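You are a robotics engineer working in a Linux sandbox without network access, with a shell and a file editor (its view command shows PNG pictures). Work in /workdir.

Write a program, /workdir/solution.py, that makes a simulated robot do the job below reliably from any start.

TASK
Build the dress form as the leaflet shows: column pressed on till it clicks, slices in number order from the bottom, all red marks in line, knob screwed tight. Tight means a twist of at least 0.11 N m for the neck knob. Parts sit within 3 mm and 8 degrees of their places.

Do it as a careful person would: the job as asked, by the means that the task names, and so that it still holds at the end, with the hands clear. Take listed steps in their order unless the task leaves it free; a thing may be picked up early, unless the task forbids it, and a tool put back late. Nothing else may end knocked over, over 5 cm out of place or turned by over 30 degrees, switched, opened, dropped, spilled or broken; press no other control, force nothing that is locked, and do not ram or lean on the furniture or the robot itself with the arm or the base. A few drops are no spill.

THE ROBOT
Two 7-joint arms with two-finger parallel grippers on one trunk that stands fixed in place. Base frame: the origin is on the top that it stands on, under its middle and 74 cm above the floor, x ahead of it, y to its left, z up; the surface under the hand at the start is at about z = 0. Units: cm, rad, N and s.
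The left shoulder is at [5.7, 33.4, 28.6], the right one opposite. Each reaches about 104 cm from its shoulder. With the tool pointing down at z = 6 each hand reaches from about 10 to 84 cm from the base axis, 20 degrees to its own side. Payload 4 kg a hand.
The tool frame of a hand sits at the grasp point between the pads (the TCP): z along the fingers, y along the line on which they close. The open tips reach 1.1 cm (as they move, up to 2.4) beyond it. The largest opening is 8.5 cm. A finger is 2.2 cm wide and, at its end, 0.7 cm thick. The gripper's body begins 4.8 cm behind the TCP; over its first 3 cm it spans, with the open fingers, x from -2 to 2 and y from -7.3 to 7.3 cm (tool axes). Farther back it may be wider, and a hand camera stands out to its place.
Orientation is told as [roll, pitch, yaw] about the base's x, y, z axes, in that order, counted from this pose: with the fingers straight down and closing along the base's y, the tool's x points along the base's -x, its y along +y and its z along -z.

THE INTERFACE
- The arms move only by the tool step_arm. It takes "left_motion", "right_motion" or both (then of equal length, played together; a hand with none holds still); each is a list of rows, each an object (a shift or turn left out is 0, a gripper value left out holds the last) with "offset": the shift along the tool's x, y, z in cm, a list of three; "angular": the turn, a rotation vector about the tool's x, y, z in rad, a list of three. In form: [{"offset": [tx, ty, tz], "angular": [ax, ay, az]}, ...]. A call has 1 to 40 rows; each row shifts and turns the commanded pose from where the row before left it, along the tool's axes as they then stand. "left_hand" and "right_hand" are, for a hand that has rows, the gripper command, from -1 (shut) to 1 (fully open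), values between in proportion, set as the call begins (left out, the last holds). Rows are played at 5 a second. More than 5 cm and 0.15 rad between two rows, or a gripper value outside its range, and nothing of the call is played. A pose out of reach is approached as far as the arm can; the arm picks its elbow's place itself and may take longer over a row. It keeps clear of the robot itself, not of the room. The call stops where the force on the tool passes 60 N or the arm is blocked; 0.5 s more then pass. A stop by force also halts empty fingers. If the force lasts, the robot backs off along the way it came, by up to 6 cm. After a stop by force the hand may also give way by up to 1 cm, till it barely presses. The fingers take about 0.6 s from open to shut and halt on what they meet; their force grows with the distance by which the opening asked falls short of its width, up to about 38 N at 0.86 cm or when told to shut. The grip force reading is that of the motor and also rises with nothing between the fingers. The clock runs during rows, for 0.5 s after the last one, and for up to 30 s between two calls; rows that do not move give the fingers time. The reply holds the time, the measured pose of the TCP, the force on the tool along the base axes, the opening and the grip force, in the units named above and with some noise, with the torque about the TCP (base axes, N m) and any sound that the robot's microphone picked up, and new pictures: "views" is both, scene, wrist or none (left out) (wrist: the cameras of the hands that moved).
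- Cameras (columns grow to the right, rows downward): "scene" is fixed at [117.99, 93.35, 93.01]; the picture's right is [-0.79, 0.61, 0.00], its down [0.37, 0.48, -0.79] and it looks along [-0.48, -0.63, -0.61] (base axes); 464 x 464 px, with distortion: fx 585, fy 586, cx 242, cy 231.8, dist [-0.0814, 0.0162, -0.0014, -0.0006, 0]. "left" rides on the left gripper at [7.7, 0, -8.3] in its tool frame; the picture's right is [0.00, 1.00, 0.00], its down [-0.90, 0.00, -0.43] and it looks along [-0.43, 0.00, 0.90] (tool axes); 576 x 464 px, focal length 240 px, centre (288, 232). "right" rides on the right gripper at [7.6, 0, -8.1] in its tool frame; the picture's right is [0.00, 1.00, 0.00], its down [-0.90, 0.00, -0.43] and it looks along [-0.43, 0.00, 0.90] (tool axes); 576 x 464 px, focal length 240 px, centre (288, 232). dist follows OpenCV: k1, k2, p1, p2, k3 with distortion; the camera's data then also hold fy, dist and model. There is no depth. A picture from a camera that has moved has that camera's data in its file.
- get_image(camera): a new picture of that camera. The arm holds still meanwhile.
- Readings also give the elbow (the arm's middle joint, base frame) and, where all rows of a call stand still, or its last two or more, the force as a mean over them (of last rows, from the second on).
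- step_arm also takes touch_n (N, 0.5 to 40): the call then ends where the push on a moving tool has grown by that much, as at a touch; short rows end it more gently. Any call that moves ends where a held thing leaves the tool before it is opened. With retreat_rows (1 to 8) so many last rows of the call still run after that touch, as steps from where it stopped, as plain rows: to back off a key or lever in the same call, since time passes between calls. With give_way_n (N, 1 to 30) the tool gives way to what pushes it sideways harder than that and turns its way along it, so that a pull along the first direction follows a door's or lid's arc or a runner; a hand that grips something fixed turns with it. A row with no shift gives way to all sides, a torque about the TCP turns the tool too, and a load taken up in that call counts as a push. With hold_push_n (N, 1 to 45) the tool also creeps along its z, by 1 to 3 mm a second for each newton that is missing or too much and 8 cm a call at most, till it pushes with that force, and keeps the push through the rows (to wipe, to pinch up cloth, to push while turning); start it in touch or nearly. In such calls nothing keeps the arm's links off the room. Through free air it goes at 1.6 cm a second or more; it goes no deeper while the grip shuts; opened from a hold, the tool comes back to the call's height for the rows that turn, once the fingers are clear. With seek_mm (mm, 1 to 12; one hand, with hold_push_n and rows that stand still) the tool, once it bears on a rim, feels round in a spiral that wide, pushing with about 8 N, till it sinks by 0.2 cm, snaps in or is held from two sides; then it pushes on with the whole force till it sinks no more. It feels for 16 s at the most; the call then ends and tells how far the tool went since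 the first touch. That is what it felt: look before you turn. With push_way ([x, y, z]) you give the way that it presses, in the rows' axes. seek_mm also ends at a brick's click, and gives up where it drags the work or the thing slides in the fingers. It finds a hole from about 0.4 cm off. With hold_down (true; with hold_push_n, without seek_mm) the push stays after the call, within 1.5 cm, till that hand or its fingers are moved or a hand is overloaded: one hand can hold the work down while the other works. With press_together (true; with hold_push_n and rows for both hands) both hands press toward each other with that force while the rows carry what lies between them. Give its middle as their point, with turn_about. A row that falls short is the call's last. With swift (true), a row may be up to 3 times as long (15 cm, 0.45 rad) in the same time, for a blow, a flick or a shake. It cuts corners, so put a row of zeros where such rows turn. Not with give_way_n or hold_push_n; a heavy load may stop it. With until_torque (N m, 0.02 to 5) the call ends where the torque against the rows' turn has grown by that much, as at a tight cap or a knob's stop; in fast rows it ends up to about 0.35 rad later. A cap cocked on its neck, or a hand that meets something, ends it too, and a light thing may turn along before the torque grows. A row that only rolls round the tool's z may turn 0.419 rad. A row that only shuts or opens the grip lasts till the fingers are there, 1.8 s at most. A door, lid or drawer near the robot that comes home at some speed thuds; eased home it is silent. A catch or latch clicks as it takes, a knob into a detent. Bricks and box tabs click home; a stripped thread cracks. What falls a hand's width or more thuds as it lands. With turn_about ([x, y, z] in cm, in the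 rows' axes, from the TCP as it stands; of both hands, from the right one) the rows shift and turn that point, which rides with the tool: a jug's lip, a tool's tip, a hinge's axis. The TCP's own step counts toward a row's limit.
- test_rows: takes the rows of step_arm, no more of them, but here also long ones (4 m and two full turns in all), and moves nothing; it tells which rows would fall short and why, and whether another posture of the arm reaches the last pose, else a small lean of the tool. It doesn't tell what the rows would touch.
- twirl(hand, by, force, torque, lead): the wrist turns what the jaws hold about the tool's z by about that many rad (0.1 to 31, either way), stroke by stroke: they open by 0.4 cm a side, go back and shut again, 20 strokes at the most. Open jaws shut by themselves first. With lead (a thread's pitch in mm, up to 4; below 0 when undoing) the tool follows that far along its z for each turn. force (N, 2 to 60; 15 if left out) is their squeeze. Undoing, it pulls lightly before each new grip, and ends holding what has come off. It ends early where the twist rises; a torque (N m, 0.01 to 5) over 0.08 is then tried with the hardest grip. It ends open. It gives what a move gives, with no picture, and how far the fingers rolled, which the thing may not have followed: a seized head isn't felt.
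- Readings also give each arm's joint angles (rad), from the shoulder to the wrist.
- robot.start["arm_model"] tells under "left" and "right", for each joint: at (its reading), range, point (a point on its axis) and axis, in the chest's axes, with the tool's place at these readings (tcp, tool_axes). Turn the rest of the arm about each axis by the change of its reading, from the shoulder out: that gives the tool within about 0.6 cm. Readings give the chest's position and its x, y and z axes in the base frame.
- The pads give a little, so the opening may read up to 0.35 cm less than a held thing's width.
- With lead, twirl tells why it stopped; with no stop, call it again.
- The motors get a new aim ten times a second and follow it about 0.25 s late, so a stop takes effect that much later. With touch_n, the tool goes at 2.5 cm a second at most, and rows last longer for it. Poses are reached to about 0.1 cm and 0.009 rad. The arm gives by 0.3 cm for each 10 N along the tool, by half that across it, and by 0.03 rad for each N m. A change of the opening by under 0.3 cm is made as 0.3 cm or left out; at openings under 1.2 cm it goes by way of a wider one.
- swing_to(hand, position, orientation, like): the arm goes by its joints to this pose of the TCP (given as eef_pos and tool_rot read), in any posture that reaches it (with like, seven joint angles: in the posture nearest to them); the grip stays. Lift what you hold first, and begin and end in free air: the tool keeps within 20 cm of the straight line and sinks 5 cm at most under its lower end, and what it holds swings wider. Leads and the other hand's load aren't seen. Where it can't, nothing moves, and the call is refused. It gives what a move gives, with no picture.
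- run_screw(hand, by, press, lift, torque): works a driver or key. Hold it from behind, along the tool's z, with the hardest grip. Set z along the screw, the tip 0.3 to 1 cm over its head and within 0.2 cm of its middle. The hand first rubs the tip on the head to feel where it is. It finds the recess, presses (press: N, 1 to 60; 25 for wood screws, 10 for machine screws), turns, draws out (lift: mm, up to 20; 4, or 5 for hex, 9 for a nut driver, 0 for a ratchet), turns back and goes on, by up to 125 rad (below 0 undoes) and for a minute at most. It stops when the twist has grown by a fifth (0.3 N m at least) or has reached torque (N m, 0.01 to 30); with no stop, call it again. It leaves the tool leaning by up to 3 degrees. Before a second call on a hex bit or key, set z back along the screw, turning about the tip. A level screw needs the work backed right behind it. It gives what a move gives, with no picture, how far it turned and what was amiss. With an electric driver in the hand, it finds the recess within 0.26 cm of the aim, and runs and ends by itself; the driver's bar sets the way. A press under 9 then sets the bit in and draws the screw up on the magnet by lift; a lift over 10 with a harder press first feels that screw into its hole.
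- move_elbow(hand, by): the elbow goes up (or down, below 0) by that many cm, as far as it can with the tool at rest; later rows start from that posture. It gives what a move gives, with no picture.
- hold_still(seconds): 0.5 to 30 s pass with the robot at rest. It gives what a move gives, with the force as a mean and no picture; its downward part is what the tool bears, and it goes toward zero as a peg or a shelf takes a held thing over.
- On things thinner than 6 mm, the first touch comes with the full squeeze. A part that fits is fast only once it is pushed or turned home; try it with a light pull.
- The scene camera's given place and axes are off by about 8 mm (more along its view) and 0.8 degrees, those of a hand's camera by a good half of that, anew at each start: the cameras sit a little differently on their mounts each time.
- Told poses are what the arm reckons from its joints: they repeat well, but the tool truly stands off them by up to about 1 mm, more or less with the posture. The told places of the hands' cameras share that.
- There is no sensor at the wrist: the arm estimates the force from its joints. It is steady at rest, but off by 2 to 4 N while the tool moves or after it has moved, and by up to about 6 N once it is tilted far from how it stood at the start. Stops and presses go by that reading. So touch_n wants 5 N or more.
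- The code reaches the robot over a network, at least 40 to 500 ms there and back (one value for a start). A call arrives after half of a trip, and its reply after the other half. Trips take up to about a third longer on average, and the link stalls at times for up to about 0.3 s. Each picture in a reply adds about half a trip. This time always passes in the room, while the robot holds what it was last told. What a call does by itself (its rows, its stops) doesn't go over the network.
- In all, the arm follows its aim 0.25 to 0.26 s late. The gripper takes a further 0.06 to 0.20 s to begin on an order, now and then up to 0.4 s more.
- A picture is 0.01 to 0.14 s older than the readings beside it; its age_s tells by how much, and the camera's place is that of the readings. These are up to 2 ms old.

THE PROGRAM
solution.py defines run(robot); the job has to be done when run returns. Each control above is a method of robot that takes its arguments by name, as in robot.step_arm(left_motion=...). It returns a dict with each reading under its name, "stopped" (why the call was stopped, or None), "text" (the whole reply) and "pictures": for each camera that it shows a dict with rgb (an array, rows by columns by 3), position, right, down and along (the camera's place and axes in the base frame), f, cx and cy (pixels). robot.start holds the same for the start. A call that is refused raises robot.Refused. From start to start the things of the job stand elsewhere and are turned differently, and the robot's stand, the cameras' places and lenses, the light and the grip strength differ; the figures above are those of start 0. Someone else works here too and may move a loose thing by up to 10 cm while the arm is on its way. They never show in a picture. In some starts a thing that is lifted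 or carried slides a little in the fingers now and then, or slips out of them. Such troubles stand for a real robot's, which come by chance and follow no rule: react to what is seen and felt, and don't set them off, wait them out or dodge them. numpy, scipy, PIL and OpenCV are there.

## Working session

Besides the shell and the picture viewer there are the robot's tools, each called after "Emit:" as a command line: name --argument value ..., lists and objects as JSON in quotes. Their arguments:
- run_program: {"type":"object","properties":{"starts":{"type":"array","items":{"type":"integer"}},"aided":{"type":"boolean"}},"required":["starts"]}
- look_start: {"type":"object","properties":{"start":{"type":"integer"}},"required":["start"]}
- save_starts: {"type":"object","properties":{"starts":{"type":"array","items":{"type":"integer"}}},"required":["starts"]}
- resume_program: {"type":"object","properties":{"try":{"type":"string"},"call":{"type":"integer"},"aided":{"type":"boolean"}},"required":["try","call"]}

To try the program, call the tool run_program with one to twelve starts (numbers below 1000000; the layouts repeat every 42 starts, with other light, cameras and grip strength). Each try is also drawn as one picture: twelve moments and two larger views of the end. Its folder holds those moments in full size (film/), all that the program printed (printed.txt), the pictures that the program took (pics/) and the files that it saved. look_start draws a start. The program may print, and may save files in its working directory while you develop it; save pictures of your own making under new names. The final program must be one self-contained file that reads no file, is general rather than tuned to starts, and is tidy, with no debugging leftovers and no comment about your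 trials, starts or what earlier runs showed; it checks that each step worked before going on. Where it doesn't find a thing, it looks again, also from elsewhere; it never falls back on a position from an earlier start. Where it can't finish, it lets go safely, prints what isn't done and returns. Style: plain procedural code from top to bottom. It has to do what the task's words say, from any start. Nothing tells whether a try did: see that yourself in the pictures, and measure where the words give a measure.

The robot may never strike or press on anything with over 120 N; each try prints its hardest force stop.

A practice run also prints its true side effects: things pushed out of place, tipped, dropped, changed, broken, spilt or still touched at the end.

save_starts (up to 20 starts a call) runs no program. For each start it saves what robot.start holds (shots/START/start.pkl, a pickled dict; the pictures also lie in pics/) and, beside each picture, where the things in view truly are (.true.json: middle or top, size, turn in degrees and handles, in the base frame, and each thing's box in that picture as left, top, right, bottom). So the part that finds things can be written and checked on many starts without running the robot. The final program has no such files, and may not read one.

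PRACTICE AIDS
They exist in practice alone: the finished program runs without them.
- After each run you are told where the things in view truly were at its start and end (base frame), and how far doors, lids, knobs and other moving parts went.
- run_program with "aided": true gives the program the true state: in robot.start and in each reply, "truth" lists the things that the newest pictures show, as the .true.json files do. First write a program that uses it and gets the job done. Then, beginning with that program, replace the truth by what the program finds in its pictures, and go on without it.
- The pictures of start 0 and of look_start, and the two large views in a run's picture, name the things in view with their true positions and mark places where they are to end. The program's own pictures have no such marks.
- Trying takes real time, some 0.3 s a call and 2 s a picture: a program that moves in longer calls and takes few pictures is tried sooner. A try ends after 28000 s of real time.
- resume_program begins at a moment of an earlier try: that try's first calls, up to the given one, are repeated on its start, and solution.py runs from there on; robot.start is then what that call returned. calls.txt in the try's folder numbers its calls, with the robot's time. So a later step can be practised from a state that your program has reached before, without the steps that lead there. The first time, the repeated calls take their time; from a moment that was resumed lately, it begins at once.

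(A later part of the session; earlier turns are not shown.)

```bash
cd /workdir/dev; cat p1_geo.py; cut -c1-220 p1b_shapes.py; cat p2_arm.py
```

```text
"""Builds the dress form: column, slices 1 to 14, neck, collar and knob."""
import math

import cv2
import numpy as np
from scipy import linalg, ndimage
from scipy.spatial.transform import Rotation

# Lengths are in cm and angles in rad. A pose is a 4 x 4 matrix, in the base frame unless told.
HANDS = ("left", "right")
UP = np.array([0.0, 0.0, 1.0])
DOWNWARD = np.diag([-1.0, 1.0, -1.0])
FULL_OPENING = 8.5

state = {}


# ---------------------------------------------------------------- poses

def pose(place=(0, 0, 0), axes=None):
    result = np.eye(4)
    result[:3, 3] = place
    if axes is not None:
        result[:3, :3] = axes
    return result


def shift(x=0.0, y=0.0, z=0.0):
    return pose((x, y, z))


def turn(x=0.0, y=0.0, z=0.0):
    return pose(axes=Rotation.from_rotvec([x, y, z]).as_matrix())


def inverse(frame):
    return pose(-frame[:3, :3].T @ frame[:3, 3], frame[:3, :3].T)


def carry(frame, points):
    return np.asarray(points) @ frame[:3, :3].T + frame[:3, 3]


def unit(vectors):
    return vectors / (np.linalg.norm(vectors, axis=-1, keepdims=True) + 1e-12)


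def wrap(angle):
    return (angle + math.pi) % (2 * math.pi) - math.pi


def heading(frame):
    return math.atan2(frame[1, 0], frame[0, 0])


def tilt(frame):
    return math.acos(np.clip(frame[2, 2], -1, 1))


def rotation_vector(axes):
    return Rotation.from_matrix(axes).as_rotvec()


def apart(first, second):
    """Distance and angle between two poses."""
    return (np.linalg.norm(first[:3, 3] - second[:3, 3]),
            np.linalg.norm(rotation_vector(first[:3, :3].T @ second[:3, :3])))


def level(place, yaw):
    return shift(*place) @ turn(z=yaw)


def tool_at(place, yaw):
    return level(place, yaw) @ pose(axes=DOWNWARD)


def lean_to(direction):
    """The shortest rotation vector that turns the vertical into this direction."""
    across = np.cross(UP, direction)
    return unit(across) * math.atan2(np.linalg.norm(across), direction[2])


# ---------------------------------------------------------------- the parts' shapes
# A part's frame has its origin under its middle, z up its axis and its red mark toward -y.

MAT_HALF, MAT_TOP = (15.0, 41.0), 1.2
SLICE_THICKNESS, PEG_OFFSET, PEG_HEIGHT, STUD_TOP = 1.2, 1.3, 0.7, 4.3
SLICE_SIZES = {  # half width, depth in front of the pegs, depth behind them
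    1: (4.08, 2.39, 2.69), 2: (4.38, 2.53, 3.00), 3: (4.18, 2.58, 2.73), 4: (3.84, 2.44, 2.39),
    5: (3.39, 2.23, 2.09), 6: (2.98, 2.04, 1.88), 7: (3.14, 2.25, 2.04), 8: (3.38, 2.59, 2.18),
    9: (3.63, 3.08, 2.34), 10: (3.78, 3.28, 2.45), 11: (3.93, 2.79, 2.48), 12: (4.28, 2.25, 2.29),
    13: (4.58, 1.79, 2.00), 14: (3.28, 1.54, 1.69)}
SLICES = [f"slice {number}" for number in SLICE_SIZES]


def oval(half_width, front, back, power=2.0, count=48):
    angle = (np.arange(count) + 0.5) * 2 * math.pi / count
    cos, sin = np.cos(angle), np.sin(angle)
    radius = (np.abs(cos) ** power + np.abs(sin) ** power) ** (-1 / power)
    return np.c_[half_width * radius * cos, np.where(sin < 0, front, back) * radius * sin]


def rectangle(half_x, half_y, count=6):
    share = np.linspace(-1, 1, count, endpoint=False)
    side = np.r_[np.c_[np.ones(count), share], np.c_[-share, np.ones(count)]]
    return np.r_[side, -side] * (half_x, half_y)


def loft(section, profile, x=0.0, y=0.0, weight=1.0):
    """The edges of a solid whose section is scaled along a profile of (scale, height).

    Each row holds a point, the edge's direction, the normals of its two faces and a weight.
    """
    profile = np.array(profile, float)
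    fine = [profile[:1]]
    for low, high in zip(profile, profile[1:]):
        fine.append(np.linspace(low, high, 2 + int(abs(high[1] - low[1]) / 0.35))[1:])
    rings = np.array([np.c_[section * scale + (x, y), np.full(len(section), z)] for scale, z in np.vstack(fine)])
    rise, ahead = np.diff(rings, axis=0), np.roll(rings, -1, axis=1) - rings
    around = ahead + np.roll(ahead, 1, axis=1)
    bands = unit(np.cross(around[:-1] + around[1:], rise))
    cap = np.tile(UP, (1, len(section), 1))
    facets = unit(np.cross(ahead[:-1] + ahead[1:], rise))
    rims = np.concatenate([rings, unit(around), np.r_[-cap, bands], np.r_[bands, cap]], axis=2)
    seams = np.concatenate([rings[:-1] + rise / 2, unit(rise), np.roll(facets, 1, axis=1), facets], axis=2)
    edges = np.r_[rims.reshape(-1, 12), seams.reshape(-1, 12)]
    return np.c_[edges, np.full(len(edges), weight)]


def lathe(profile, count=40, **where):
    return loft(oval(1, 1, 1, count=count), profile, **where)


def pegs(height):
    profile = [(0.35, height), (0.35, height + PEG_HEIGHT - 0.1), (0.27, height + PEG_HEIGHT)]
    return [lathe(profile, 16, x=side * PEG_OFFSET, weight=0.3) for side in (-1, 1)]


def shape(solids, height, blocks, cores=()):
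    """A part: its edges, the height at which the next part sits, prisms round it and prisms inside it."""
    edges = np.vstack(solids)
    return {"edges": edges, "height": height, "blocks": blocks, "cores": cores,
            "skin": edges[np.linspace(0, len(edges) - 1, 70).astype(int), :3]}


def disc(radius, bottom, top):
    return radius, radius, bottom, top, radius


def slice_shape(number):
    half_width, front, back = SLICE_SIZES[number]
    body = loft(oval(half_width, front, back, 2.35, 96), [(1, 0), (1, SLICE_THICKNESS)])
    body[body[:, 2] < 0.01, 12] = 0.3
    deep = max(front, back)
    plate = (half_width, deep, 0, SLICE_THICKNESS, 0.9 * deep)
    if number == 14:
        stud = lathe([(0.3, SLICE_THICKNESS), (0.3, STUD_TOP)], 16, weight=0.3)
        return shape([body, stud], SLICE_THICKNESS, [plate, disc(0.3, 0, STUD_TOP)])
    return shape([body] + pegs(SLICE_THICKNESS), SLICE_THICKNESS, [plate, (1.65, 0.38, 0, 1.9, 0.38)])


def bore(radius, bottom, top):
    """The two mouths of a hole, each seen only from its own side."""
    rims = lathe([(radius, bottom), (radius, top)], 16, weight=0.5)
    rims = rims[(np.abs(rims[:, 5]) < 0.5) & (np.abs(rims[:, 8] + rims[:, 11]) > 0.5)]
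    rims[:, 6:9] = rims[:, 9:12] = np.outer(np.sign(rims[:, 8] + rims[:, 11]), UP / 2)
    return rims


SHAPES = {name: slice_shape(number) for name, number in zip(SLICES, SLICE_SIZES)}
SHAPES["mat"] = shape([loft(rectangle(14.82, 40.8, 60), [(1, MAT_TOP - 0.01), (1, MAT_TOP)], weight=0.5)], MAT_TOP, [])
SHAPES["foot"] = shape(
    [lathe([(4.8, 0.2), (4.8, 0.92), (3.6, 1.3), (1.5, 1.6)], 64), loft(rectangle(0.79, 0.49), [(1, 1.6), (1, 3.0)])],
    1.6, [disc(4.8, 0, 1.6), (0.8, 0.5, 0, 3.0, 0)], [disc(4.6, 0, 0.8), disc(3.4, 0, 1.1)])
SHAPES["column"] = shape(
    [lathe([(1.5, 0), (1.5, 1.5), (1.19, 1.85), (1.08, 2.5), (1.19, 3.26), (1.88, 3.88), (1.88, 4.5)])] + pegs(4.5),
    4.5, [disc(1.5, 0, 3.6), disc(1.88, 3.6, 5.2)], [disc(1.4, 0.05, 1.4), disc(1, 0.1, 4), disc(1.8, 3.9, 4.45)])
SHAPES["neck"] = shape([lathe([(1.2, 0.04), (1.2, 1.96)], 32), bore(0.33, 0, 2.0)], 2.0, [disc(1.2, 0, 2.0)])
SHAPES["collar"] = shape([lathe([(1.33, 0.04), (1.33, 0.32)], 32), bore(0.35, 0, 0.36)], 0.36, [disc(1.35, 0, 0.3)])
SHAPES["knob"] = shape([lathe([(0.92, 0), (1.24, 0.5), (1.24, 1.6), (1.0, 2.08), (0.35, 2.4)], 32), bore(0.33, 0, 1)[:16]],
                       2.4, [disc(1.25, 0, 2.4)], [disc(1.1, 0.45, 1.7)])
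ORDER = ["foot", "column"] + SLICES + ["neck", "collar", "knob"]

LOOKS = {  # tone (see tones), then the least and greatest length and width of a patch that shows the part
    "foot": ((0.35, -0.15, -0.3), (8.0, 12.0, 7.5, 11.0)), "column": ((0.61, 0.05, -0.35), (3.4, 7.5, 2.6, 5.0)),
    "orange": ((0.71, 0.26, 0.22), (5.2, 10.8, 3.0, 7.2)), "pale": ((0.52, 0.19, 0.55), (5.0, 10.5, 2.7, 7.2)),
    "neck": ((0.55, 0.22, 0.5), (2.0, 4.2, 1.6, 3.3)), "collar": ((0.65, 0.85, 0.1), (2.2, 3.6, 1.8, 3.4)),
    "knob": ((0.61, 0.05, -0.35), (2.1, 3.9, 1.6, 3.2))}
KIND = {name: name for name in ORDER} | {name: ("orange", "pale")[k % 2] for k, name in enumerate(SLICES)}
DIGITS = """
...+##+... ...+##+... ..+####+.. ..+####+.. .....+##.. .########. ...+###... +########. ..+####+.. ..+###+...
..##++##.. ..####+... .###+###+. .#######+. ....+###.. .###+++++. ..###+##.. .########. .###++##+. .+##+###..
.+#+..+#+. .#++##+... .##...+##. .##...###. ....#+##.. .##....... .+#+...+.. ......+#+. .##...+##. .##...+#+.
.##....##. .+..##+... ......+##. ......+##. ...##.##.. .##....... .##....... ......##.. .##...+##. +##....##.
.##....##. ....##+... ......###. ......##+. ..+#..##.. .##+####+. .##..++... .....##+.. .+#+..##+. +##....##.
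.##....##+ ....##+... .....###.. ...+###+.. ..#+..##.. .########. .##+####+. ....+##... ..+####+.. .##+..+##.
.##....##+ ....##+... ....###... ....####.. .##...##+. .++...+##+ .##+..+##. ....##+... .+##++##+. .+#######.
.##...+##+ ....##+... ...###.... ......+##. +#+...##+. .......##+ .##....##+ ...+##.... +##....##. ...++..##.
.##...+##+ ....##+... ..##+..... .+.....##. ########## .......##+ .##....##+ ...##+.... +##....##. .......##.
.+#+..###. ....##+... .##+...... +##...+##. ++++++##++ +##...+##. .+#+...##. ...##..... +##....##. .+#...##+.
..######.. .+++###++. +########. .#######+. ......##.. .#######+. ..##++##+. ..+##..... .###++###. .+######..
...+##+... .########. +########. ..+####+.. ......+#.. ..+###+... ...+###+.. ..+##..... ..+####+.. ..+###+...
"""


def label(number):
    """A slice's printed number: a grid of points on its top and the ink at each."""
    rows = [line.split() for line in DIGITS.strip().splitlines()]
    ink = np.pad([[".+#".index(dot) for digit in str(number) for dot in row[int(digit)]] for row in rows], ((2, 2), (1, 1)))
    scale = 1.0 if number < 10 else 0.7
    x, y = np.meshgrid(*((np.arange(count) - (count - 1) / 2) * scale for count in ink.shape[::-1]))
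    points = np.dstack([0.12 * x - (1.9 if number == 14 else 0), -0.1275 * y, np.full_like(x, SLICE_THICKNESS)])
    return points, ink.astype(np.float32)


LABELS = {name: label(number) for name, number in zip(SLICES, SLICE_SIZES)}
RED_MARKS = {name: np.linspace((0, 0.15 - size[1], 1.2), (0, 0.45 - size[1], 1.2), 3)
             for name, size in zip(SLICES, SLICE_SIZES.values())}
RED_MARKS["foot"] = np.linspace((0, -2.0, 1.53), (0, -4.2, 1.15), 8)
RED_MARKS["column"] = np.linspace((0, -1.05, 4.5), (0, -1.75, 4.5), 4)


# ---------------------------------------------------------------- the arms and the room around them

def set_up(robot):
    state.clear()
    state.update(robot=robot, reply=robot.start, arm={}, fixtures={}, views=[],
                 parts={name: {"pose": None, "score": 0.0, "built": False} for name in ORDER},
                 mount={hand: np.eye(4) for hand in HANDS}, load={hand: None for hand in HANDS},
                 opening={hand: FULL_OPENING for hand in HANDS},
                 aim={hand: None for hand in HANDS})
    chest = np.array(robot.start["chest position"])
    for hand in HANDS:
        model = robot.start["arm_model"][hand]
        axes = unit(np.array(model["axis"]))
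        state["arm"][hand] = {
            "at": np.array(model["at"]), "range": np.array(model["range"]), "axes": axes,
            "cross": np.cross(np.eye(3)[None], axes[:, None]), "points": np.array(model["point"]) + chest,
            "tool": pose(np.array(model["tcp"]) + chest, np.array(model["tool_axes"]).T)}
        base = state["arm"][hand]["points"][0]
        state["fixtures"][hand + " base"] = block(shift(base[0], base[1], 0), 4.8, 4.8, 0, 20, 4.8)
    state["fixtures"]["table"] = block(np.eye(4), 300, 300, -20, 0, 0)


def tool(hand):
    reply = state["reply"]
    axes = Rotation.from_euler("xyz", reply[hand + "_tool_rot"]).as_matrix() @ DOWNWARD
    return pose(reply[hand + "_eef_pos"], axes)


def joints(hand):
    return np.array(state["reply"][hand + "_joint angles"], float)


def other(hand):
    return HANDS[hand == "left"]


def chain(hand, angles):
    """For each row of joint angles: the tool's pose and each joint's place and axis."""
    arm, count = state["arm"][hand], len(angles)
    axes, place = np.tile(np.eye(3), (count, 1, 1)), np.zeros((count, 3))
    points, spins = np.empty((count, 7, 3)), np.empty((count, 7, 3))
    for k in range(7):
        points[:, k], spins[:, k] = axes @ arm["points"][k] + place, axes @ arm["axes"][k]
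        by, cross = (angles[:, k] - arm["at"][k])[:, None, None], arm["cross"][k]
        axes = axes @ (np.eye(3) + np.sin(by) * cross + (1 - np.cos(by)) * (cross @ cross))
        place = points[:, k] - axes @ arm["points"][k]
    frames = np.tile(np.eye(4), (count, 1, 1))
    frames[:, :3, :3], frames[:, :3, 3] = axes, place
    return frames @ arm["tool"], points, spins


def follow(hand, angles, goals, steps):
    """Joint angles that bring the tool to the goals by the least change, and the misses in cm."""
    for step in range(steps + 1):
        frames, points, spins = chain(hand, angles)
        error = np.hstack([(goals[:, :3, 3] - frames[:, :3, 3]) / 40,
                           rotation_vector(goals[:, :3, :3] @ frames[:, :3, :3].transpose(0, 2, 1))])
        size = np.linalg.norm(error, axis=1, keepdims=True)
        if step == steps:
            return angles, 40 * size[:, 0]
        slope = np.concatenate([np.cross(spins, frames[:, None, :3, 3] - points) / 40, spins], axis=2)
        normal = slope.transpose(0, 2, 1) @ slope + 4e-4 * np.eye(6)
        pull = error * np.minimum(1, 0.5 / (size + 1e-9))
        angles = angles + (slope @ np.linalg.solve(normal, pull[..., None]))[..., 0]
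        angles[:, 3] = np.clip(angles[:, 3], 0.15, 2.8)


def posture(hand, goals):
    """Elbow-up joint angles for tool poses, and the misses in cm."""
    angles = np.zeros((len(goals), 7))
    (stretched,), (points,), (spins,) = chain(hand, angles[:1])
    upper, fore, grasp = np.diff(np.r_[points[[1, 3, 5], 2], stretched[2, 3]])
    wrist = goals[:, :3, 3] - grasp * goals[:, :3, 2] - points[1]
    span = np.linalg.norm(wrist, axis=1)
    angles[:, 0] = np.arctan2(wrist[:, 1], wrist[:, 0]) * spins[0, 2]
    angles[:, 3] = np.arccos(np.clip((span ** 2 - upper ** 2 - fore ** 2) / (2 * upper * fore), -0.9, 0.98))
    angles[:, 1] = np.arccos(wrist[:, 2] / span) - np.arctan2(fore * np.sin(angles[:, 3]), upper + fore * np.cos(angles[:, 3]))
    frames, _, spins = chain(hand, angles)
    axes = np.stack([np.cross(spins[:, 5], spins[:, 4]), spins[:, 5], spins[:, 4]], axis=2)
    left = axes.transpose(0, 2, 1) @ goals[:, :3, :3] @ frames[:, :3, :3].transpose(0, 2, 1) @ axes
    angles[:, 4], angles[:, 6] = np.arctan2(left[:, 1, 2], left[:, 0, 2]), np.arctan2(left[:, 2, 1], -left[:, 2, 0])
    angles[:, 5] = np.arccos(np.clip(left[:, 2, 2], -1, 1))
    angles, miss = follow(hand, angles, goals, 3)
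    return wrap(angles), miss


def joint_room(hand, angles):
    """How far postures are from the joints' ends, a stretched elbow and a straight wrist."""
    low, high = state["arm"][hand]["range"].T.copy()
    low[3], low[5] = 0.25, 0.2
    return np.minimum(angles - low, high - angles).min(axis=1)


def block(frame, half_x, half_y, bottom, top, rounding):
    """An obstacle: an upright prism with rounded corners."""
    return (inverse(frame @ shift(z=(bottom + top) / 2)),
            np.array([half_x - rounding, half_y - rounding, (top - bottom) / 2]), rounding)


def block_distance(obstacle, points):
    back, half, rounding = obstacle
    beyond = np.abs(carry(back, points)) - half
    side = (np.hypot(np.maximum(beyond[..., 0], 0), np.maximum(beyond[..., 1], 0))
            + np.minimum(np.maximum(beyond[..., 0], beyond[..., 1]), 0) - rounding)
    return (np.hypot(np.maximum(side, 0), np.maximum(beyond[..., 2], 0))
            + np.minimum(np.maximum(side, beyond[..., 2]), 0))


def tip_reach(opening):
    """How far the fingertips stand beyond the TCP at this opening."""
    return min(2.42, 5.72 * math.sqrt(1 - ((opening / 2 - 0.5) / 5.72) ** 2) - 3.22)


def hand_spheres(opening):
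    """Spheres (x, y, z, radius in the tool frame) round the fingers, the gripper and its camera."""
    tip, half = tip_reach(opening), opening / 2
    spheres = [(0, 0, -8, 3.0), (7.9, 0, -9.9, 2.6), (5, 0, -11.5, 1.5), (-4.3, 0, -10.3, 2.8)]
    spheres += [(0, 0, z, 4.7) for z in (-13, -17, -21, -25, -29)]
    spheres += [(5.5, y, -15.4, 2.9) for y in (-3, 0, 3)]
    for side in (-1, 1):
        spheres += [(0, side * 2.2, -8.3, 2.6), (0, side * 5.6, -8.2, 2.2)]
        spheres += [(0, side * (half + out), tip - 5.4, 1.9) for out in (0.2, 1.8)]
        for x in (-1.05, 0, 1.05):
            spheres += [(x, side * (half + out), tip - 0.03, 0.03) for out in (0, 0.7)]
            spheres += [(x * 0.7, side * (half + 0.7), tip - back, 0.7) for back in (1.2, 2.2, 3.2)]
    return np.array(spheres)


def arm_spheres(hand, angles, spheres, tools=None):
    """Middles and radii of spheres round the whole arm: first the links, then those on the tool."""
    frames, points, _ = chain(hand, angles)
    frames = frames if tools is None else tools
    share = np.linspace(0, 1, 6)[None, :, None]
    links = [points[:, a, None] * (1 - share) + points[:, b, None] * share for a, b in ((1, 3), (3, 5))]
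    on_tool = spheres[:, :3] @ frames[:, :3, :3].transpose(0, 2, 1) + frames[:, None, :3, 3]
    return np.concatenate(links + [on_tool], axis=1), np.r_[np.full(12, 5.5), spheres[:, 3]]


def obstacles(skip=()):
    found = [value for name, value in state["fixtures"].items() if name not in skip]
    for name, part in state["parts"].items():
        if name not in skip and part["pose"] is not None:
            found += [block(part["pose"], *size) for size in SHAPES[name]["blocks"]]
    return found


def clearance(hand, angles, spheres, skip=(), other_angles=None, tools=None):
    """The least distance in cm between the arm and anything else, for each posture."""
    middles, radii = arm_spheres(hand, angles, spheres, tools)
    least = np.full(len(angles), 9.0)
    for obstacle in obstacles(skip):
        near = block_distance(obstacle, middles[:, 12:].mean(axis=1)) < 32
        if near.any():
            gaps = block_distance(obstacle, middles[near, 6:]) - radii[6:]
            least[near] = np.minimum(least[near], gaps.min(axis=1))
    least = np.minimum(least, (block_distance(state["fixtures"]["leaflet"], middles[:, 2:12]) - 5.5).min(axis=1))
    shoulder = np.linalg.norm(middles[:, 12:] - middles[:, :1], axis=2) - radii[12:] - 7
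    if other_angles is None:
        other_angles = joints(other(hand))
    theirs, their_radii = arm_spheres(other(hand), other_angles[None], hand_spheres(FULL_OPENING)[:16])
    big = radii > 1.8
    between = (np.linalg.norm(middles[:, big, None] - theirs[0], axis=3)
               - radii[big, None] - their_radii - 1.0)
    return np.minimum(least, np.minimum(shoulder.min(axis=1), between.min(axis=(1, 2))))


# ---------------------------------------------------------------- moving

def blend(start, end, share):
    """The pose that lies this share of the straight way from start to end."""
    by = rotation_vector(start[:3, :3].T @ end[:3, :3]) * share
    return pose(start[:3, 3] + (end[:3, 3] - start[:3, 3]) * share, start[:3, :3] @ turn(*by)[:3, :3])


def rows_through(start, frames, stride):
    rows = []
    for frame in frames:
        distance, angle = apart(start, frame)
        count = max(1, math.ceil(max(distance / stride, angle / 0.148)))
        stages = [blend(start, frame, k / count) for k in range(count + 1)]
        for before, after in zip(stages, stages[1:]):
            step = inverse(before) @ after
            rows.append({"offset": step[:3, 3].tolist(), "angular": rotation_vector(step[:3, :3]).tolist()})
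        start = frame
    return rows


def still(count):
    return [{"offset": [0.0, 0.0, 0.0]} for _ in range(count)]


def aim(hand):
    """The pose that the hand was last told, or its measured pose where that isn't known."""
    told, now = state["aim"][hand], tool(hand)
    if told is None:
        return now
    distance, angle = apart(told, now)
    return told if distance < 0.25 and angle < 0.02 else now


def move(hand, frames, opening=None, stride=4.9, rest=0, **options):
    """Moves the tool straight through these poses. Tells whether it went all the way."""
    rows = rows_through(aim(hand), frames, stride) + still(rest)
    if opening is not None:
        state["opening"][hand] = opening
        options[hand + "_hand"] = float(np.clip(2 * opening / FULL_OPENING - 1, -1, 1))
    goal = frames[-1] if frames else aim(hand)
    for first in range(0, len(rows), 40):
        state["reply"] = state["robot"].step_arm(**{hand + "_motion": rows[first:first + 40]}, **options)
        if state["reply"]["stopped"]:
            state["aim"][hand] = None
            return False
    state["aim"][hand] = goal
    return True


def yaw_and_lean(frame):
    lean = lean_to(-frame[:3, 2])
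    return heading(turn(*-lean) @ frame @ pose(axes=DOWNWARD)), lean


def arcs(start, goal):
    """Ways up, over and down from start to goal at several heights, with either way of turning."""
    (yaw, lean), (end_yaw, end_lean) = yaw_and_lean(start), yaw_and_lean(goal)
    here, there = start[:3, 3], goal[:3, 3]
    short = wrap(end_yaw - yaw)
    aside = unit(np.cross(UP, there - here))
    low, ways = max(here[2], there[2]), []
    share = np.r_[np.zeros(5), np.linspace(0, 1, 25), np.ones(5)]
    leans = Rotation.from_rotvec(lean + np.outer(share, end_lean - lean)).as_matrix()
    for by in (short, short - math.copysign(2 * math.pi, short)):
        axes = leans @ Rotation.from_rotvec(np.outer(yaw + by * share, UP)).as_matrix() @ DOWNWARD
        for heights in [(here[2], there[2])] + [(max(low, z),) * 2 for z in (low, low + 5, low + 11, 33, 38)]:
            for bow in (0, -12, 12, -24, 24):
                first, last = np.r_[here[:2], heights[0]], np.r_[there[:2], heights[1]]
                over = np.linspace(first, last, 25) + bow * np.outer(np.sin(np.linspace(0, math.pi, 25)), aside)
                places = np.vstack([np.linspace(here, first, 6)[:-1], over, np.linspace(last, there, 6)[1:]])
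                frames = np.tile(np.eye(4), (len(places), 1, 1))
                frames[:, :3, :3], frames[:, :3, 3] = axes, places
                length = np.linalg.norm(np.diff(places, axis=0), axis=1).sum()
                ways.append((length + 20 * abs(by), frames))
    return np.array([frames for _, frames in sorted(ways, key=lambda way: way[0])])


def play(hand, angles, ways):
    """The joint angles along each way as the arm would follow it, and whether it can."""
    now, good, track = np.tile(angles, (len(ways), 1)), np.ones(len(ways), bool), []
    for k in range(ways.shape[1]):
        before = now
        now, miss = follow(hand, now, ways[:, k], 2)
        good &= (miss < 0.7) & (np.abs(now - before).max(axis=1) < 0.6)
        good &= joint_room(hand, now) > min(0.03, joint_room(hand, angles[None])[0] - 0.02)
        track.append(now)
    return np.stack(track, axis=1), good


def carried_spheres(hand, opening=None):
    """Spheres round the hand and what it holds."""
    if state["load"][hand] is None:
        return hand_spheres(state["opening"][hand] if opening is None else opening)
    name, in_hand = state["load"][hand]
    skin = carry(in_hand, SHAPES[name]["skin"])
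    return np.vstack([hand_spheres(state["reply"][hand + "_grip_width"]), np.c_[skin, np.zeros(len(skin))]])


def route(hand, goal, opening=None):
    """A clear way to the goal, or None."""
    ways, spheres = arcs(tool(hand), goal), carried_spheres(hand, opening)
    tracks, good = play(hand, joints(hand), ways)
    good &= joint_room(hand, tracks[:, -1]) > 0.04
    narrow = None
    for way, track in zip(ways[good], tracks[good]):
        gaps = clearance(hand, track, spheres, tools=way)
        from_start = np.linalg.norm(track - track[0], axis=1)
        to_end = np.linalg.norm(track - track[-1], axis=1)
        needed = np.minimum(1.5, np.minimum(gaps[0] + 3 * from_start, gaps[-1] + 3 * to_end) - 0.3)
        if gaps[-1] > 0 and (gaps >= needed).all():
            return way
        if narrow is None and gaps[-1] > 0 and (gaps >= np.minimum(needed, min(0.7, gaps[0] - 0.1))).all():
            narrow = way
    return narrow


def thinned(way):
    """The fewest poses of a way that still describe it within a few millimetres."""
    kept, first = [], 0
    for last in range(2, len(way)):
        sizes = [apart(way[first], way[k]) for k in range(first + 1, last + 1)]
        spans = [distance + 20 * angle for distance, angle in sizes]
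        misses = [apart(blend(way[first], way[last], span / (spans[-1] + 1e-9)), way[first + 1 + k])
                  for k, span in enumerate(spans)]
        if sizes[-1][1] > 1.5 or any(distance > 0.3 or angle > 0.02 for distance, angle in misses):
            first = last - 1
            kept.append(way[first])
    return kept + [way[-1]]


def swing(hand, goal):
    """Takes the arm by its joints to the goal, elbow up, where that way is well clear. Tells whether it did."""
    angles, miss = posture(hand, goal[None])
    track = np.linspace(joints(hand), angles[0], 40)
    if miss[0] > 0.15 or joint_room(hand, angles)[0] < 0.05 or clearance(hand, track, carried_spheres(hand)).min() < 3:
        return False
    orientation = Rotation.from_matrix(goal[:3, :3] @ DOWNWARD).as_euler("xyz")
    try:
        state["reply"] = state["robot"].swing_to(hand=hand, position=goal[:3, 3].tolist(),
                                                 orientation=orientation.tolist(), like=angles[0].tolist())
    except state["robot"].Refused:
        return False
    trace("swing", hand, track[0].round(2), track[-1].round(2))  #D
    state["aim"][hand] = None
    return not state["reply"]["stopped"]


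def glide(hand, goal, opening=None, rest=0):
    """Brings the tool to the goal along a clear way. Tells whether it got there."""
    way = route(hand, goal, opening)
    if way is None:
        return False
    move(hand, thinned(way), opening, rest=rest)
    distance, angle = apart(tool(hand), goal)
    if not (distance < 1.0 and angle < 0.05): trace("glide missed", hand, distance, angle, joints(hand), state["reply"]["text"][:300])  #D
    return distance < 1.0 and angle < 0.05


def travel(hand, goal, opening=None, rest=0):
    """Like glide, but where that fails it rises, swings over the goal and comes down there."""
    if glide(hand, goal, opening, rest):
        return True
    trace("no glide", hand, joints(hand), goal[:3, 3].round(1))  #D
    for height in (22, 34):
        if tool(hand)[2, 3] < height:
            glide(hand, shift(z=height - tool(hand)[2, 3]) @ tool(hand))
        if swing(hand, shift(z=max(0, height - goal[2, 3])) @ goal):
            return glide(hand, goal, opening, rest)
    return False


def raise_elbow(hand):
    """Brings an elbow that has drifted aside back up."""
    if abs(joints(hand)[2]) > 0.7 and not swing(hand, tool(hand)):
        try:
            state["reply"] = state["robot"].move_elbow(hand=hand, by=15)
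        except state["robot"].Refused:
            pass


def parking(hand):
    side = 1 if hand == "left" else -1
    return [tool_at((47, side * 54, 34), side * yaw) for yaw in (2.4, 1.6, 3.2, 0.8, 4.0, 0.0, 4.8)]


def parked_joints(hand):
    return posture(hand, np.array(parking(hand)[:1]))[0][0]


def is_parked(hand):
    return apart(tool(hand), parking(hand)[0])[0] < 3


def park(hand):
    """Takes a hand out of the other one's way."""
    if not is_parked(hand):
        spots = sorted(parking(hand), key=lambda spot: apart(spot, tool(hand))[1])
        if not any(glide(hand, spot) for spot in spots[:3]):
            travel(hand, parking(hand)[0])
        raise_elbow(hand)


def take_turn(hand):
    """Clears the stage for this hand."""
    park(other(hand))
    raise_elbow(hand)


def effort(hand, goals):
    """A small cost for the turn to each goal and for a change of hands."""
    angles = np.linalg.norm(rotation_vector(tool(hand)[:3, :3].T @ goals[:, :3, :3]), axis=1)
    return 0.08 * angles + 0.3 * is_parked(hand)


def ease(hand, goals, spheres, skip=(), least=0.0):
    """A cost for each tool pose: low where the arm reaches it freely, infinite where it doesn't."""
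    angles, miss = posture(hand, goals)
    room = joint_room(hand, angles)
    cost = np.full(len(goals), np.inf)
    good = (miss < 0.15) & (room > 0.06)
    if good.any():
        gaps = clearance(hand, angles[good], spheres, skip, parked_joints(other(hand)), goals[good])
        cost[good] = np.where(gaps > least, 4 * np.maximum(0, 0.35 - room[good]) + 2 * np.maximum(0, 0.3 - gaps), np.inf)
    return cost


def trace(*a):  #D
    print("%6.1f" % state["reply"]["t"], *[np.round(x, 2) if isinstance(x, (float, np.ndarray)) else x for x in a], flush=True)  #D


def show(frame):  #D
    return "[%.2f %.2f %.2f yaw %.1f tilt %.1f]" % (*frame[:3, 3], math.degrees(heading(frame)), math.degrees(tilt(frame)))  #D


def said():  #D
    return " / ".join(line for line in state["reply"]["text"].splitlines() if not line.startswith(("left_", "right_", "chest", "t:", "left joints", "right joints")))  #D
```

```bash
cd /workdir/dev; cat p3_see.py p4_find.py
```

```text
# ---------------------------------------------------------------- pictures and fitting shapes to them

CAMERA_PLACE = (7.68, 0.0, -8.3)
TRIALS = np.random.default_rng(1).normal(size=(1500, 6))


def make_view(picture, hand=None):
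    """A picture with its camera's told pose, its colours as lightness and two hues, and the hand in it."""
    rgb = cv2.GaussianBlur(picture["rgb"].astype(np.float32), (0, 0), 0.6)
    red, green, blue = rgb.transpose(2, 0, 1)
    hues = [cv2.GaussianBlur(hue, (0, 0), 0.7) for hue in (1.5 * (red - green), green - blue)]
    axes = Rotation.from_matrix(np.c_[picture["right"], picture["down"], picture["along"]]).as_matrix()
    view = {"picture": picture, "hand": hand, "told": pose(picture["position"], axes), "rgb": rgb,
            "colour": np.dstack([rgb.mean(axis=2)] + hues), "free": np.ones(rgb.shape[:2], np.uint8),
            "glow": cv2.GaussianBlur(rgb.mean(axis=2), (0, 0), 3) + 15}
    if hand:
        view["tool"], view["opening"] = tool(hand), state["reply"][hand + "_grip_width"]
        view["free"] = free_of_hand(view)
    return view


def camera(view):
    return view["told"] @ state["mount"][view["hand"]] if view["hand"] else view["told"]


def to_pixels(view, seen):
    """Pixels of points given in the camera's frame."""
    picture, depth = view["picture"], np.maximum(seen[..., 2], 0.5)
    x, y = seen[..., 0] / depth, seen[..., 1] / depth
    if "dist" in picture:
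        k1, k2, p1, p2, k3 = picture["dist"]
        r2 = np.minimum(x * x + y * y, 2.5)
        gain = 1 + r2 * (k1 + r2 * (k2 + r2 * k3))
        x, y = x * gain + 2 * p1 * x * y + p2 * (r2 + 2 * x * x), y * gain + p1 * (r2 + 2 * y * y) + 2 * p2 * x * y
    return np.stack([picture["f"] * x + picture["cx"] - 0.5,
                     picture.get("fy", picture["f"]) * y + picture["cy"] - 0.5], axis=-1)


def project(view, points):
    return to_pixels(view, carry(inverse(camera(view)), points))


def sample(image, pixels, border=cv2.BORDER_REPLICATE):
    grid = pixels.reshape(len(pixels), -1, 2).astype(np.float32)
    values = cv2.remap(image, grid, None, cv2.INTER_LINEAR, borderMode=border)
    return values.reshape(pixels.shape[:-1] + image.shape[2:])


def is_free(view, pixels):
    return sample(view["free"], pixels, cv2.BORDER_CONSTANT) > 0


def free_of_hand(view):
    """A mask of the pixels in which the camera's own gripper doesn't show."""
    tip, half = tip_reach(view["opening"]), view["opening"] / 2
    boxes = [((-2.2, 2.2), (-8, 8), (-8.0, -5.3))]
    for side in (-1, 1):
        boxes += [((-1.2, 1.2), (side * (half + 0.05), side * (half + 1.5)), (tip - 4, tip + 0.1)),
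                  ((-2.0, 2.0), (side * (half - 0.2), side * (half + 3.3)), (tip - 6.5, tip - 3.7))]
    free = np.zeros(view["rgb"].shape[:2], np.uint8)
    free[3:-3, 3:-3] = 1
    for box in boxes:
        corners = np.array(np.meshgrid(*box)).reshape(3, -1).T
        pixels = project(view, carry(view["tool"], corners)).astype(np.int32)
        cv2.fillConvexPoly(free, cv2.convexHull(pixels), 0)
    return free


def visible_edges(view, name, frame):
    """The shape's outline and creases as this camera sees them: points, normals in the picture, weights."""
    edges = SHAPES[name]["edges"]
    sight = unit(carry(inverse(frame), camera(view)[:3, 3]) - edges[:, :3])
    first, second = np.sum(edges[:, 6:9] * sight, axis=1), np.sum(edges[:, 9:12] * sight, axis=1)
    crease = np.sum(edges[:, 6:9] * edges[:, 9:12], axis=1) < 0.6
    chosen = (first * second < 0) | (crease & (first > 0) & (second > 0))
    edges, sight = edges[chosen], sight[chosen]
    rays = edges[:, None, :3] + sight[:, None] * np.array([0.15, 0.35, 0.6, 1, 1.5, 2.2, 3])[:, None]
    hidden = np.zeros(len(edges), bool)
    for size in SHAPES[name].get("cores", ()):
        hidden |= (block_distance(block(np.eye(4), *size), rays) < 0).any(axis=1)
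    pixels = project(view, carry(frame, edges[:, :3]))
    along = project(view, carry(frame, edges[:, :3] + 0.02 * edges[:, 3:6])) - pixels
    shown = ~hidden & is_free(view, pixels)
    return edges[shown, :3], unit(along[shown])[:, ::-1] * (1, -1), edges[shown, 12]


def edge_profiles(view, pixels, normals, reach):
    """The change of colour at half-pixel steps along each normal, and the brightness there."""
    steps = np.arange(-math.ceil(2 * reach) - 1, math.ceil(2 * reach) + 2) / 2
    line = pixels[:, None] + steps[:, None] * normals[:, None]
    aside = normals[:, None, ::-1] * (1, -1)
    colours = sum(sample(view["colour"], line + by * aside) for by in (-1, 0, 1)) / 3
    change = np.linalg.norm(colours[:, 2:] - colours[:, :-2], axis=2)
    return steps[1:-1], change, sample(view["glow"], line[:, 1:-1])


def nudged(frame, by):
    return frame @ pose(by[:3], Rotation.from_rotvec(by[3:]).as_matrix())


def slopes(view, frame, points, normals):
    """How the edges move along their normals with the part's pose and with the camera's."""
    back = inverse(camera(view)) @ frame
    seen = carry(back, points)
    pixels = to_pixels(view, seen)
    push = np.stack([np.sum((to_pixels(view, seen + 0.01 * axis) - pixels) * normals, axis=1)
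                     for axis in np.eye(3)], axis=1) / 0.01
    local = push @ back[:3, :3]
    return pixels, np.c_[local, np.cross(points, local)], -np.c_[push, np.cross(seen, push)]


def nearest_edges(view, pixels, normals, reach):
    """The offset of the likeliest edge along each normal, and how clear it is."""
    steps, change, glow = edge_profiles(view, pixels, normals, reach + 0.5)
    before, middle, after = change[:, :-2], change[:, 1:-1], change[:, 2:]
    strength = np.where((middle >= before) & (middle > after), middle / glow[:, 1:-1], 0)
    worth = strength / (strength + 0.08)
    best = np.argmax(worth * np.exp(-(steps[1:-1] / reach) ** 2), axis=1)
    each = np.arange(len(best))
    low, peak, high = before[each, best], middle[each, best], after[each, best]
    offsets = steps[1:-1][best] + 0.25 * np.clip((high - low) / (2 * peak - low - high + 1e-9), -1, 1)
    return offsets, np.clip((strength[each, best] - 0.015) / 0.04, 0, 1)


def pixels_per_cm(view, frame):
    return view["picture"]["f"] / max(3.0, carry(inverse(camera(view)), frame[:3, 3])[2])


def scatter(name, frame, sizes, axes=np.eye(3)):
    """How a pose may be off, as a matrix: by these shifts along the axes and turns about the part's middle."""
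    local = frame[:3, :3].T @ axes
    spread = linalg.block_diag(local, local) * sizes
    spread[:3] += np.cross((0, 0, SHAPES[name]["height"] / 2), spread[3:].T).T
    return spread


def rough_fit(name, frame, views, spread):
    """The best of many poses scattered about this one."""
    trials = np.r_[np.zeros((1, 6)), TRIALS @ spread.T]
    score = np.zeros(len(trials))
    for view in views:
        points, normals, weights = visible_edges(view, name, frame)
        if len(points) < 10:
            continue
        pixels, slope, _ = slopes(view, frame, points, normals)
        moves = trials @ slope.T
        steps, change, glow = edge_profiles(view, pixels, normals, min(30, 2.5 * moves.std() + 2))
        worth = ndimage.gaussian_filter1d(change / (change + 0.1 * glow), 1 + moves.std() / 3, axis=1)
        index = np.clip(np.rint((moves - steps[0]) * 2), 0, len(steps) - 1).astype(int)
        score += worth[np.arange(len(points)), index] @ np.sqrt(weights) / np.sqrt(weights).sum()
    return nudged(frame, trials[np.argmax(score * (1 - 0.01 * np.r_[0, np.sum(TRIALS ** 2, axis=1)]))])


def adjust(items, views, reaches, mounts=False):
    """Fits the poses of items (name, pose, spread) to the edges in the views, if asked the cameras' mounts too."""
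    frames = [frame for _, frame, _ in items]
    first_mount, first_view = 6 * len(items), 6 * len(items) + 12
    cameras = np.r_[np.tile(np.repeat([0.5, 0.012] if mounts else [1e-6, 1e-6], 3), 2),
                    np.full(3 * len(views), 0.04 if len(views) > 1 else 1e-6)]
    prior = linalg.block_diag(*[np.linalg.inv(spread @ spread.T) for _, _, spread in items], np.diag(cameras ** -2.0))
    total = np.zeros(len(prior))
    for reach in reaches:
        groups = []
        for v, view in enumerate(views):
            sway = total[first_view + 3 * v:first_view + 3 * v + 3]
            swayed = dict(view, told=view["told"] @ shift(*sway))
            for k, (name, _, _) in enumerate(items):
                points, normals, weights = visible_edges(swayed, name, frames[k])
                if len(points) < 10:
                    continue
                pixels, by_part, by_camera = slopes(swayed, frames[k], points, normals)
                window = max(1.5, reach * pixels_per_cm(view, frames[k]))
                offsets, clear = nearest_edges(view, pixels, normals, window)
                columns = np.r_[6 * k + np.arange(6), first_mount + 6 * HANDS.index(view["hand"]) + np.arange(6),
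                                first_view + 3 * v + np.arange(3)]
                groups.append((columns, np.c_[by_part, by_camera, by_camera[:, :3]], offsets, weights * clear, window))
        step = np.zeros(len(prior))
        for narrowing in (1.0, 0.6, 0.35):
            normal, pull = prior.copy(), -prior @ total
            for columns, slope, offsets, weights, window in groups:
                misses = (offsets - slope @ step[columns]) / max(0.5, window * narrowing)
                weighted = slope.T * (weights / (1 + misses ** 2) ** 2)
                normal[np.ix_(columns, columns)] += weighted @ slope
                pull[columns] += weighted @ offsets
            step = np.linalg.solve(normal, pull)
        total += step
        frames = [nudged(frame, step[6 * k:6 * k + 6]) for k, frame in enumerate(frames)]
        if mounts:
            for h, hand in enumerate(HANDS):
                state["mount"][hand] = nudged(state["mount"][hand], step[first_mount + 6 * h:][:6])
    return frames


def agreement(name, frame, views):
    """The share of the shape's visible edges that the pictures show where they should be."""
    met, expected = 0.0, 1e-9
    for view in views:
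        points, normals, weights = visible_edges(view, name, frame)
        if len(points) >= 10:
            offsets, clear = nearest_edges(view, project(view, carry(frame, points)), normals, 2.0)
            met += np.sum(weights * clear * np.exp(-(offsets / 0.9) ** 2))
            expected += weights.sum()
    return met / expected


def fit(name, frame, views, sizes, axes=np.eye(3)):
    """The pose near this one at which the shape suits the views best."""
    spread = scatter(name, frame, sizes, axes)
    frame = rough_fit(name, frame, views, spread)
    if max(sizes[:3]) > 0.25:
        frame = rough_fit(name, frame, views, spread / 3)
    return adjust([(name, frame, spread)], views, (0.2, 0.12, 0.08, 0.05))[0]


# ---------------------------------------------------------------- taking pictures

def photograph(source):
    picture = state["robot"].get_image(camera=source)["pictures"][source]
    view = make_view(picture, source if source in HANDS else None)
    state["views"].append({k: view[k] for k in ("picture", "hand", "tool", "opening") if k in view})  #D
    return view


def viewpoints(target, distance, leans):
    """Tool poses whose camera has the target at this distance, clear of the fingers; their leans and yaws."""
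    frames, angles = [], []
    for lean in leans:
        for side in np.arange(8 if lean else 1) * math.pi / 4:
            for yaw in np.arange(12) * math.pi / 6:
                sight = shift(*target) @ turn(lean * math.cos(side), lean * math.sin(side)) @ tool_at((0, 0, 0), yaw)
                frames.append(sight @ shift(z=-distance) @ turn(y=0.14) @ inverse(shift(*CAMERA_PLACE)))
                angles.append((lean, yaw))
    return np.array(frames), np.array(angles)


def look_at(target, distance, hands=HANDS, yaw=None, period=2 * math.pi, leans=(0, 0.2, 0.4, 0.6, 0.8)):
    """A view of the target from the hand that gets there best, or None."""
    frames, angles = viewpoints(target, distance, leans)
    options = []
    for hand in hands:
        if state["load"][hand] is None:
            cost = ease(hand, frames, hand_spheres(FULL_OPENING) + (0, 0, 0, 1.0)) + 3 * angles[:, 0]
            cost += effort(hand, frames)
            if yaw is not None:
                cost += 1.5 * np.abs((angles[:, 1] - yaw + period / 2) % period - period / 2)
            options += [(cost[k], hand, k) for k in np.argsort(cost)[:8] if np.isfinite(cost[k])]
    for _, hand, k in sorted(options)[:6]:
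        take_turn(hand)
        if travel(hand, frames[k], FULL_OPENING, rest=2):
            return photograph(hand)
    return None


# ---------------------------------------------------------------- finding the mat

def plan_grid(frame, half_x, half_y, step, height):
    x, y = np.meshgrid(np.arange(-half_x, half_x + step / 2, step), np.arange(-half_y, half_y + step / 2, step),
                       indexing="ij")
    return carry(frame, np.dstack([x, y, np.full_like(x, height)]))


def greenness(rgb):
    red, green, blue = np.moveaxis(np.log(rgb + 8), -1, 0)
    return np.clip(np.minimum(green - red, green - blue + 0.25), -0.1, 0.3)


def find_mat(views, about, span, yaws, step):
    """The pose of the mat, x pointing away from the robot, and how much greener it is than its surroundings."""
    best, belt = (-1, None), 3
    greens = [greenness(view["rgb"]) for view in views]
    inner, outer = ([int(round(2 * (half + more) / step)) | 1 for half in MAT_HALF] for more in (0, belt))
    for yaw in yaws:
        frame = about @ turn(z=yaw)
        grid = plan_grid(frame, MAT_HALF[0] + span + belt, MAT_HALF[1] + span + belt, step, MAT_TOP)
        green, seen = np.zeros(grid.shape[:2], np.float32), np.full(grid.shape[:2], 1e-3, np.float32)
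        for view, values in zip(views, greens):
            pixels = project(view, grid)
            free = is_free(view, pixels)
            green, seen = green + free * sample(values, pixels), seen + free
        inside, whole = (ndimage.uniform_filter(green / seen, size, mode="constant") for size in (inner, outer))
        score = (inside - whole) / (1 - np.prod(inner) / np.prod(outer))
        k = np.unravel_index(np.argmax(score), score.shape)
        if score[k] > best[0]:
            best = (score[k], level((*grid[k][:2], 0), heading(frame)))
    score, mat = best
    return mat if mat[:2, 0] @ mat[:2, 3] > 0 else mat @ turn(z=math.pi), score


def note_mat(mat, top):
    state["mat"] = mat
    state["fixtures"]["mat"] = block(mat, *MAT_HALF, 0, top, 0)
    state["fixtures"]["leaflet"] = block(mat @ shift(-19, -6, 0) @ turn(y=-0.42) @ shift(-10), 10, 25, 0, 32, 0)
```

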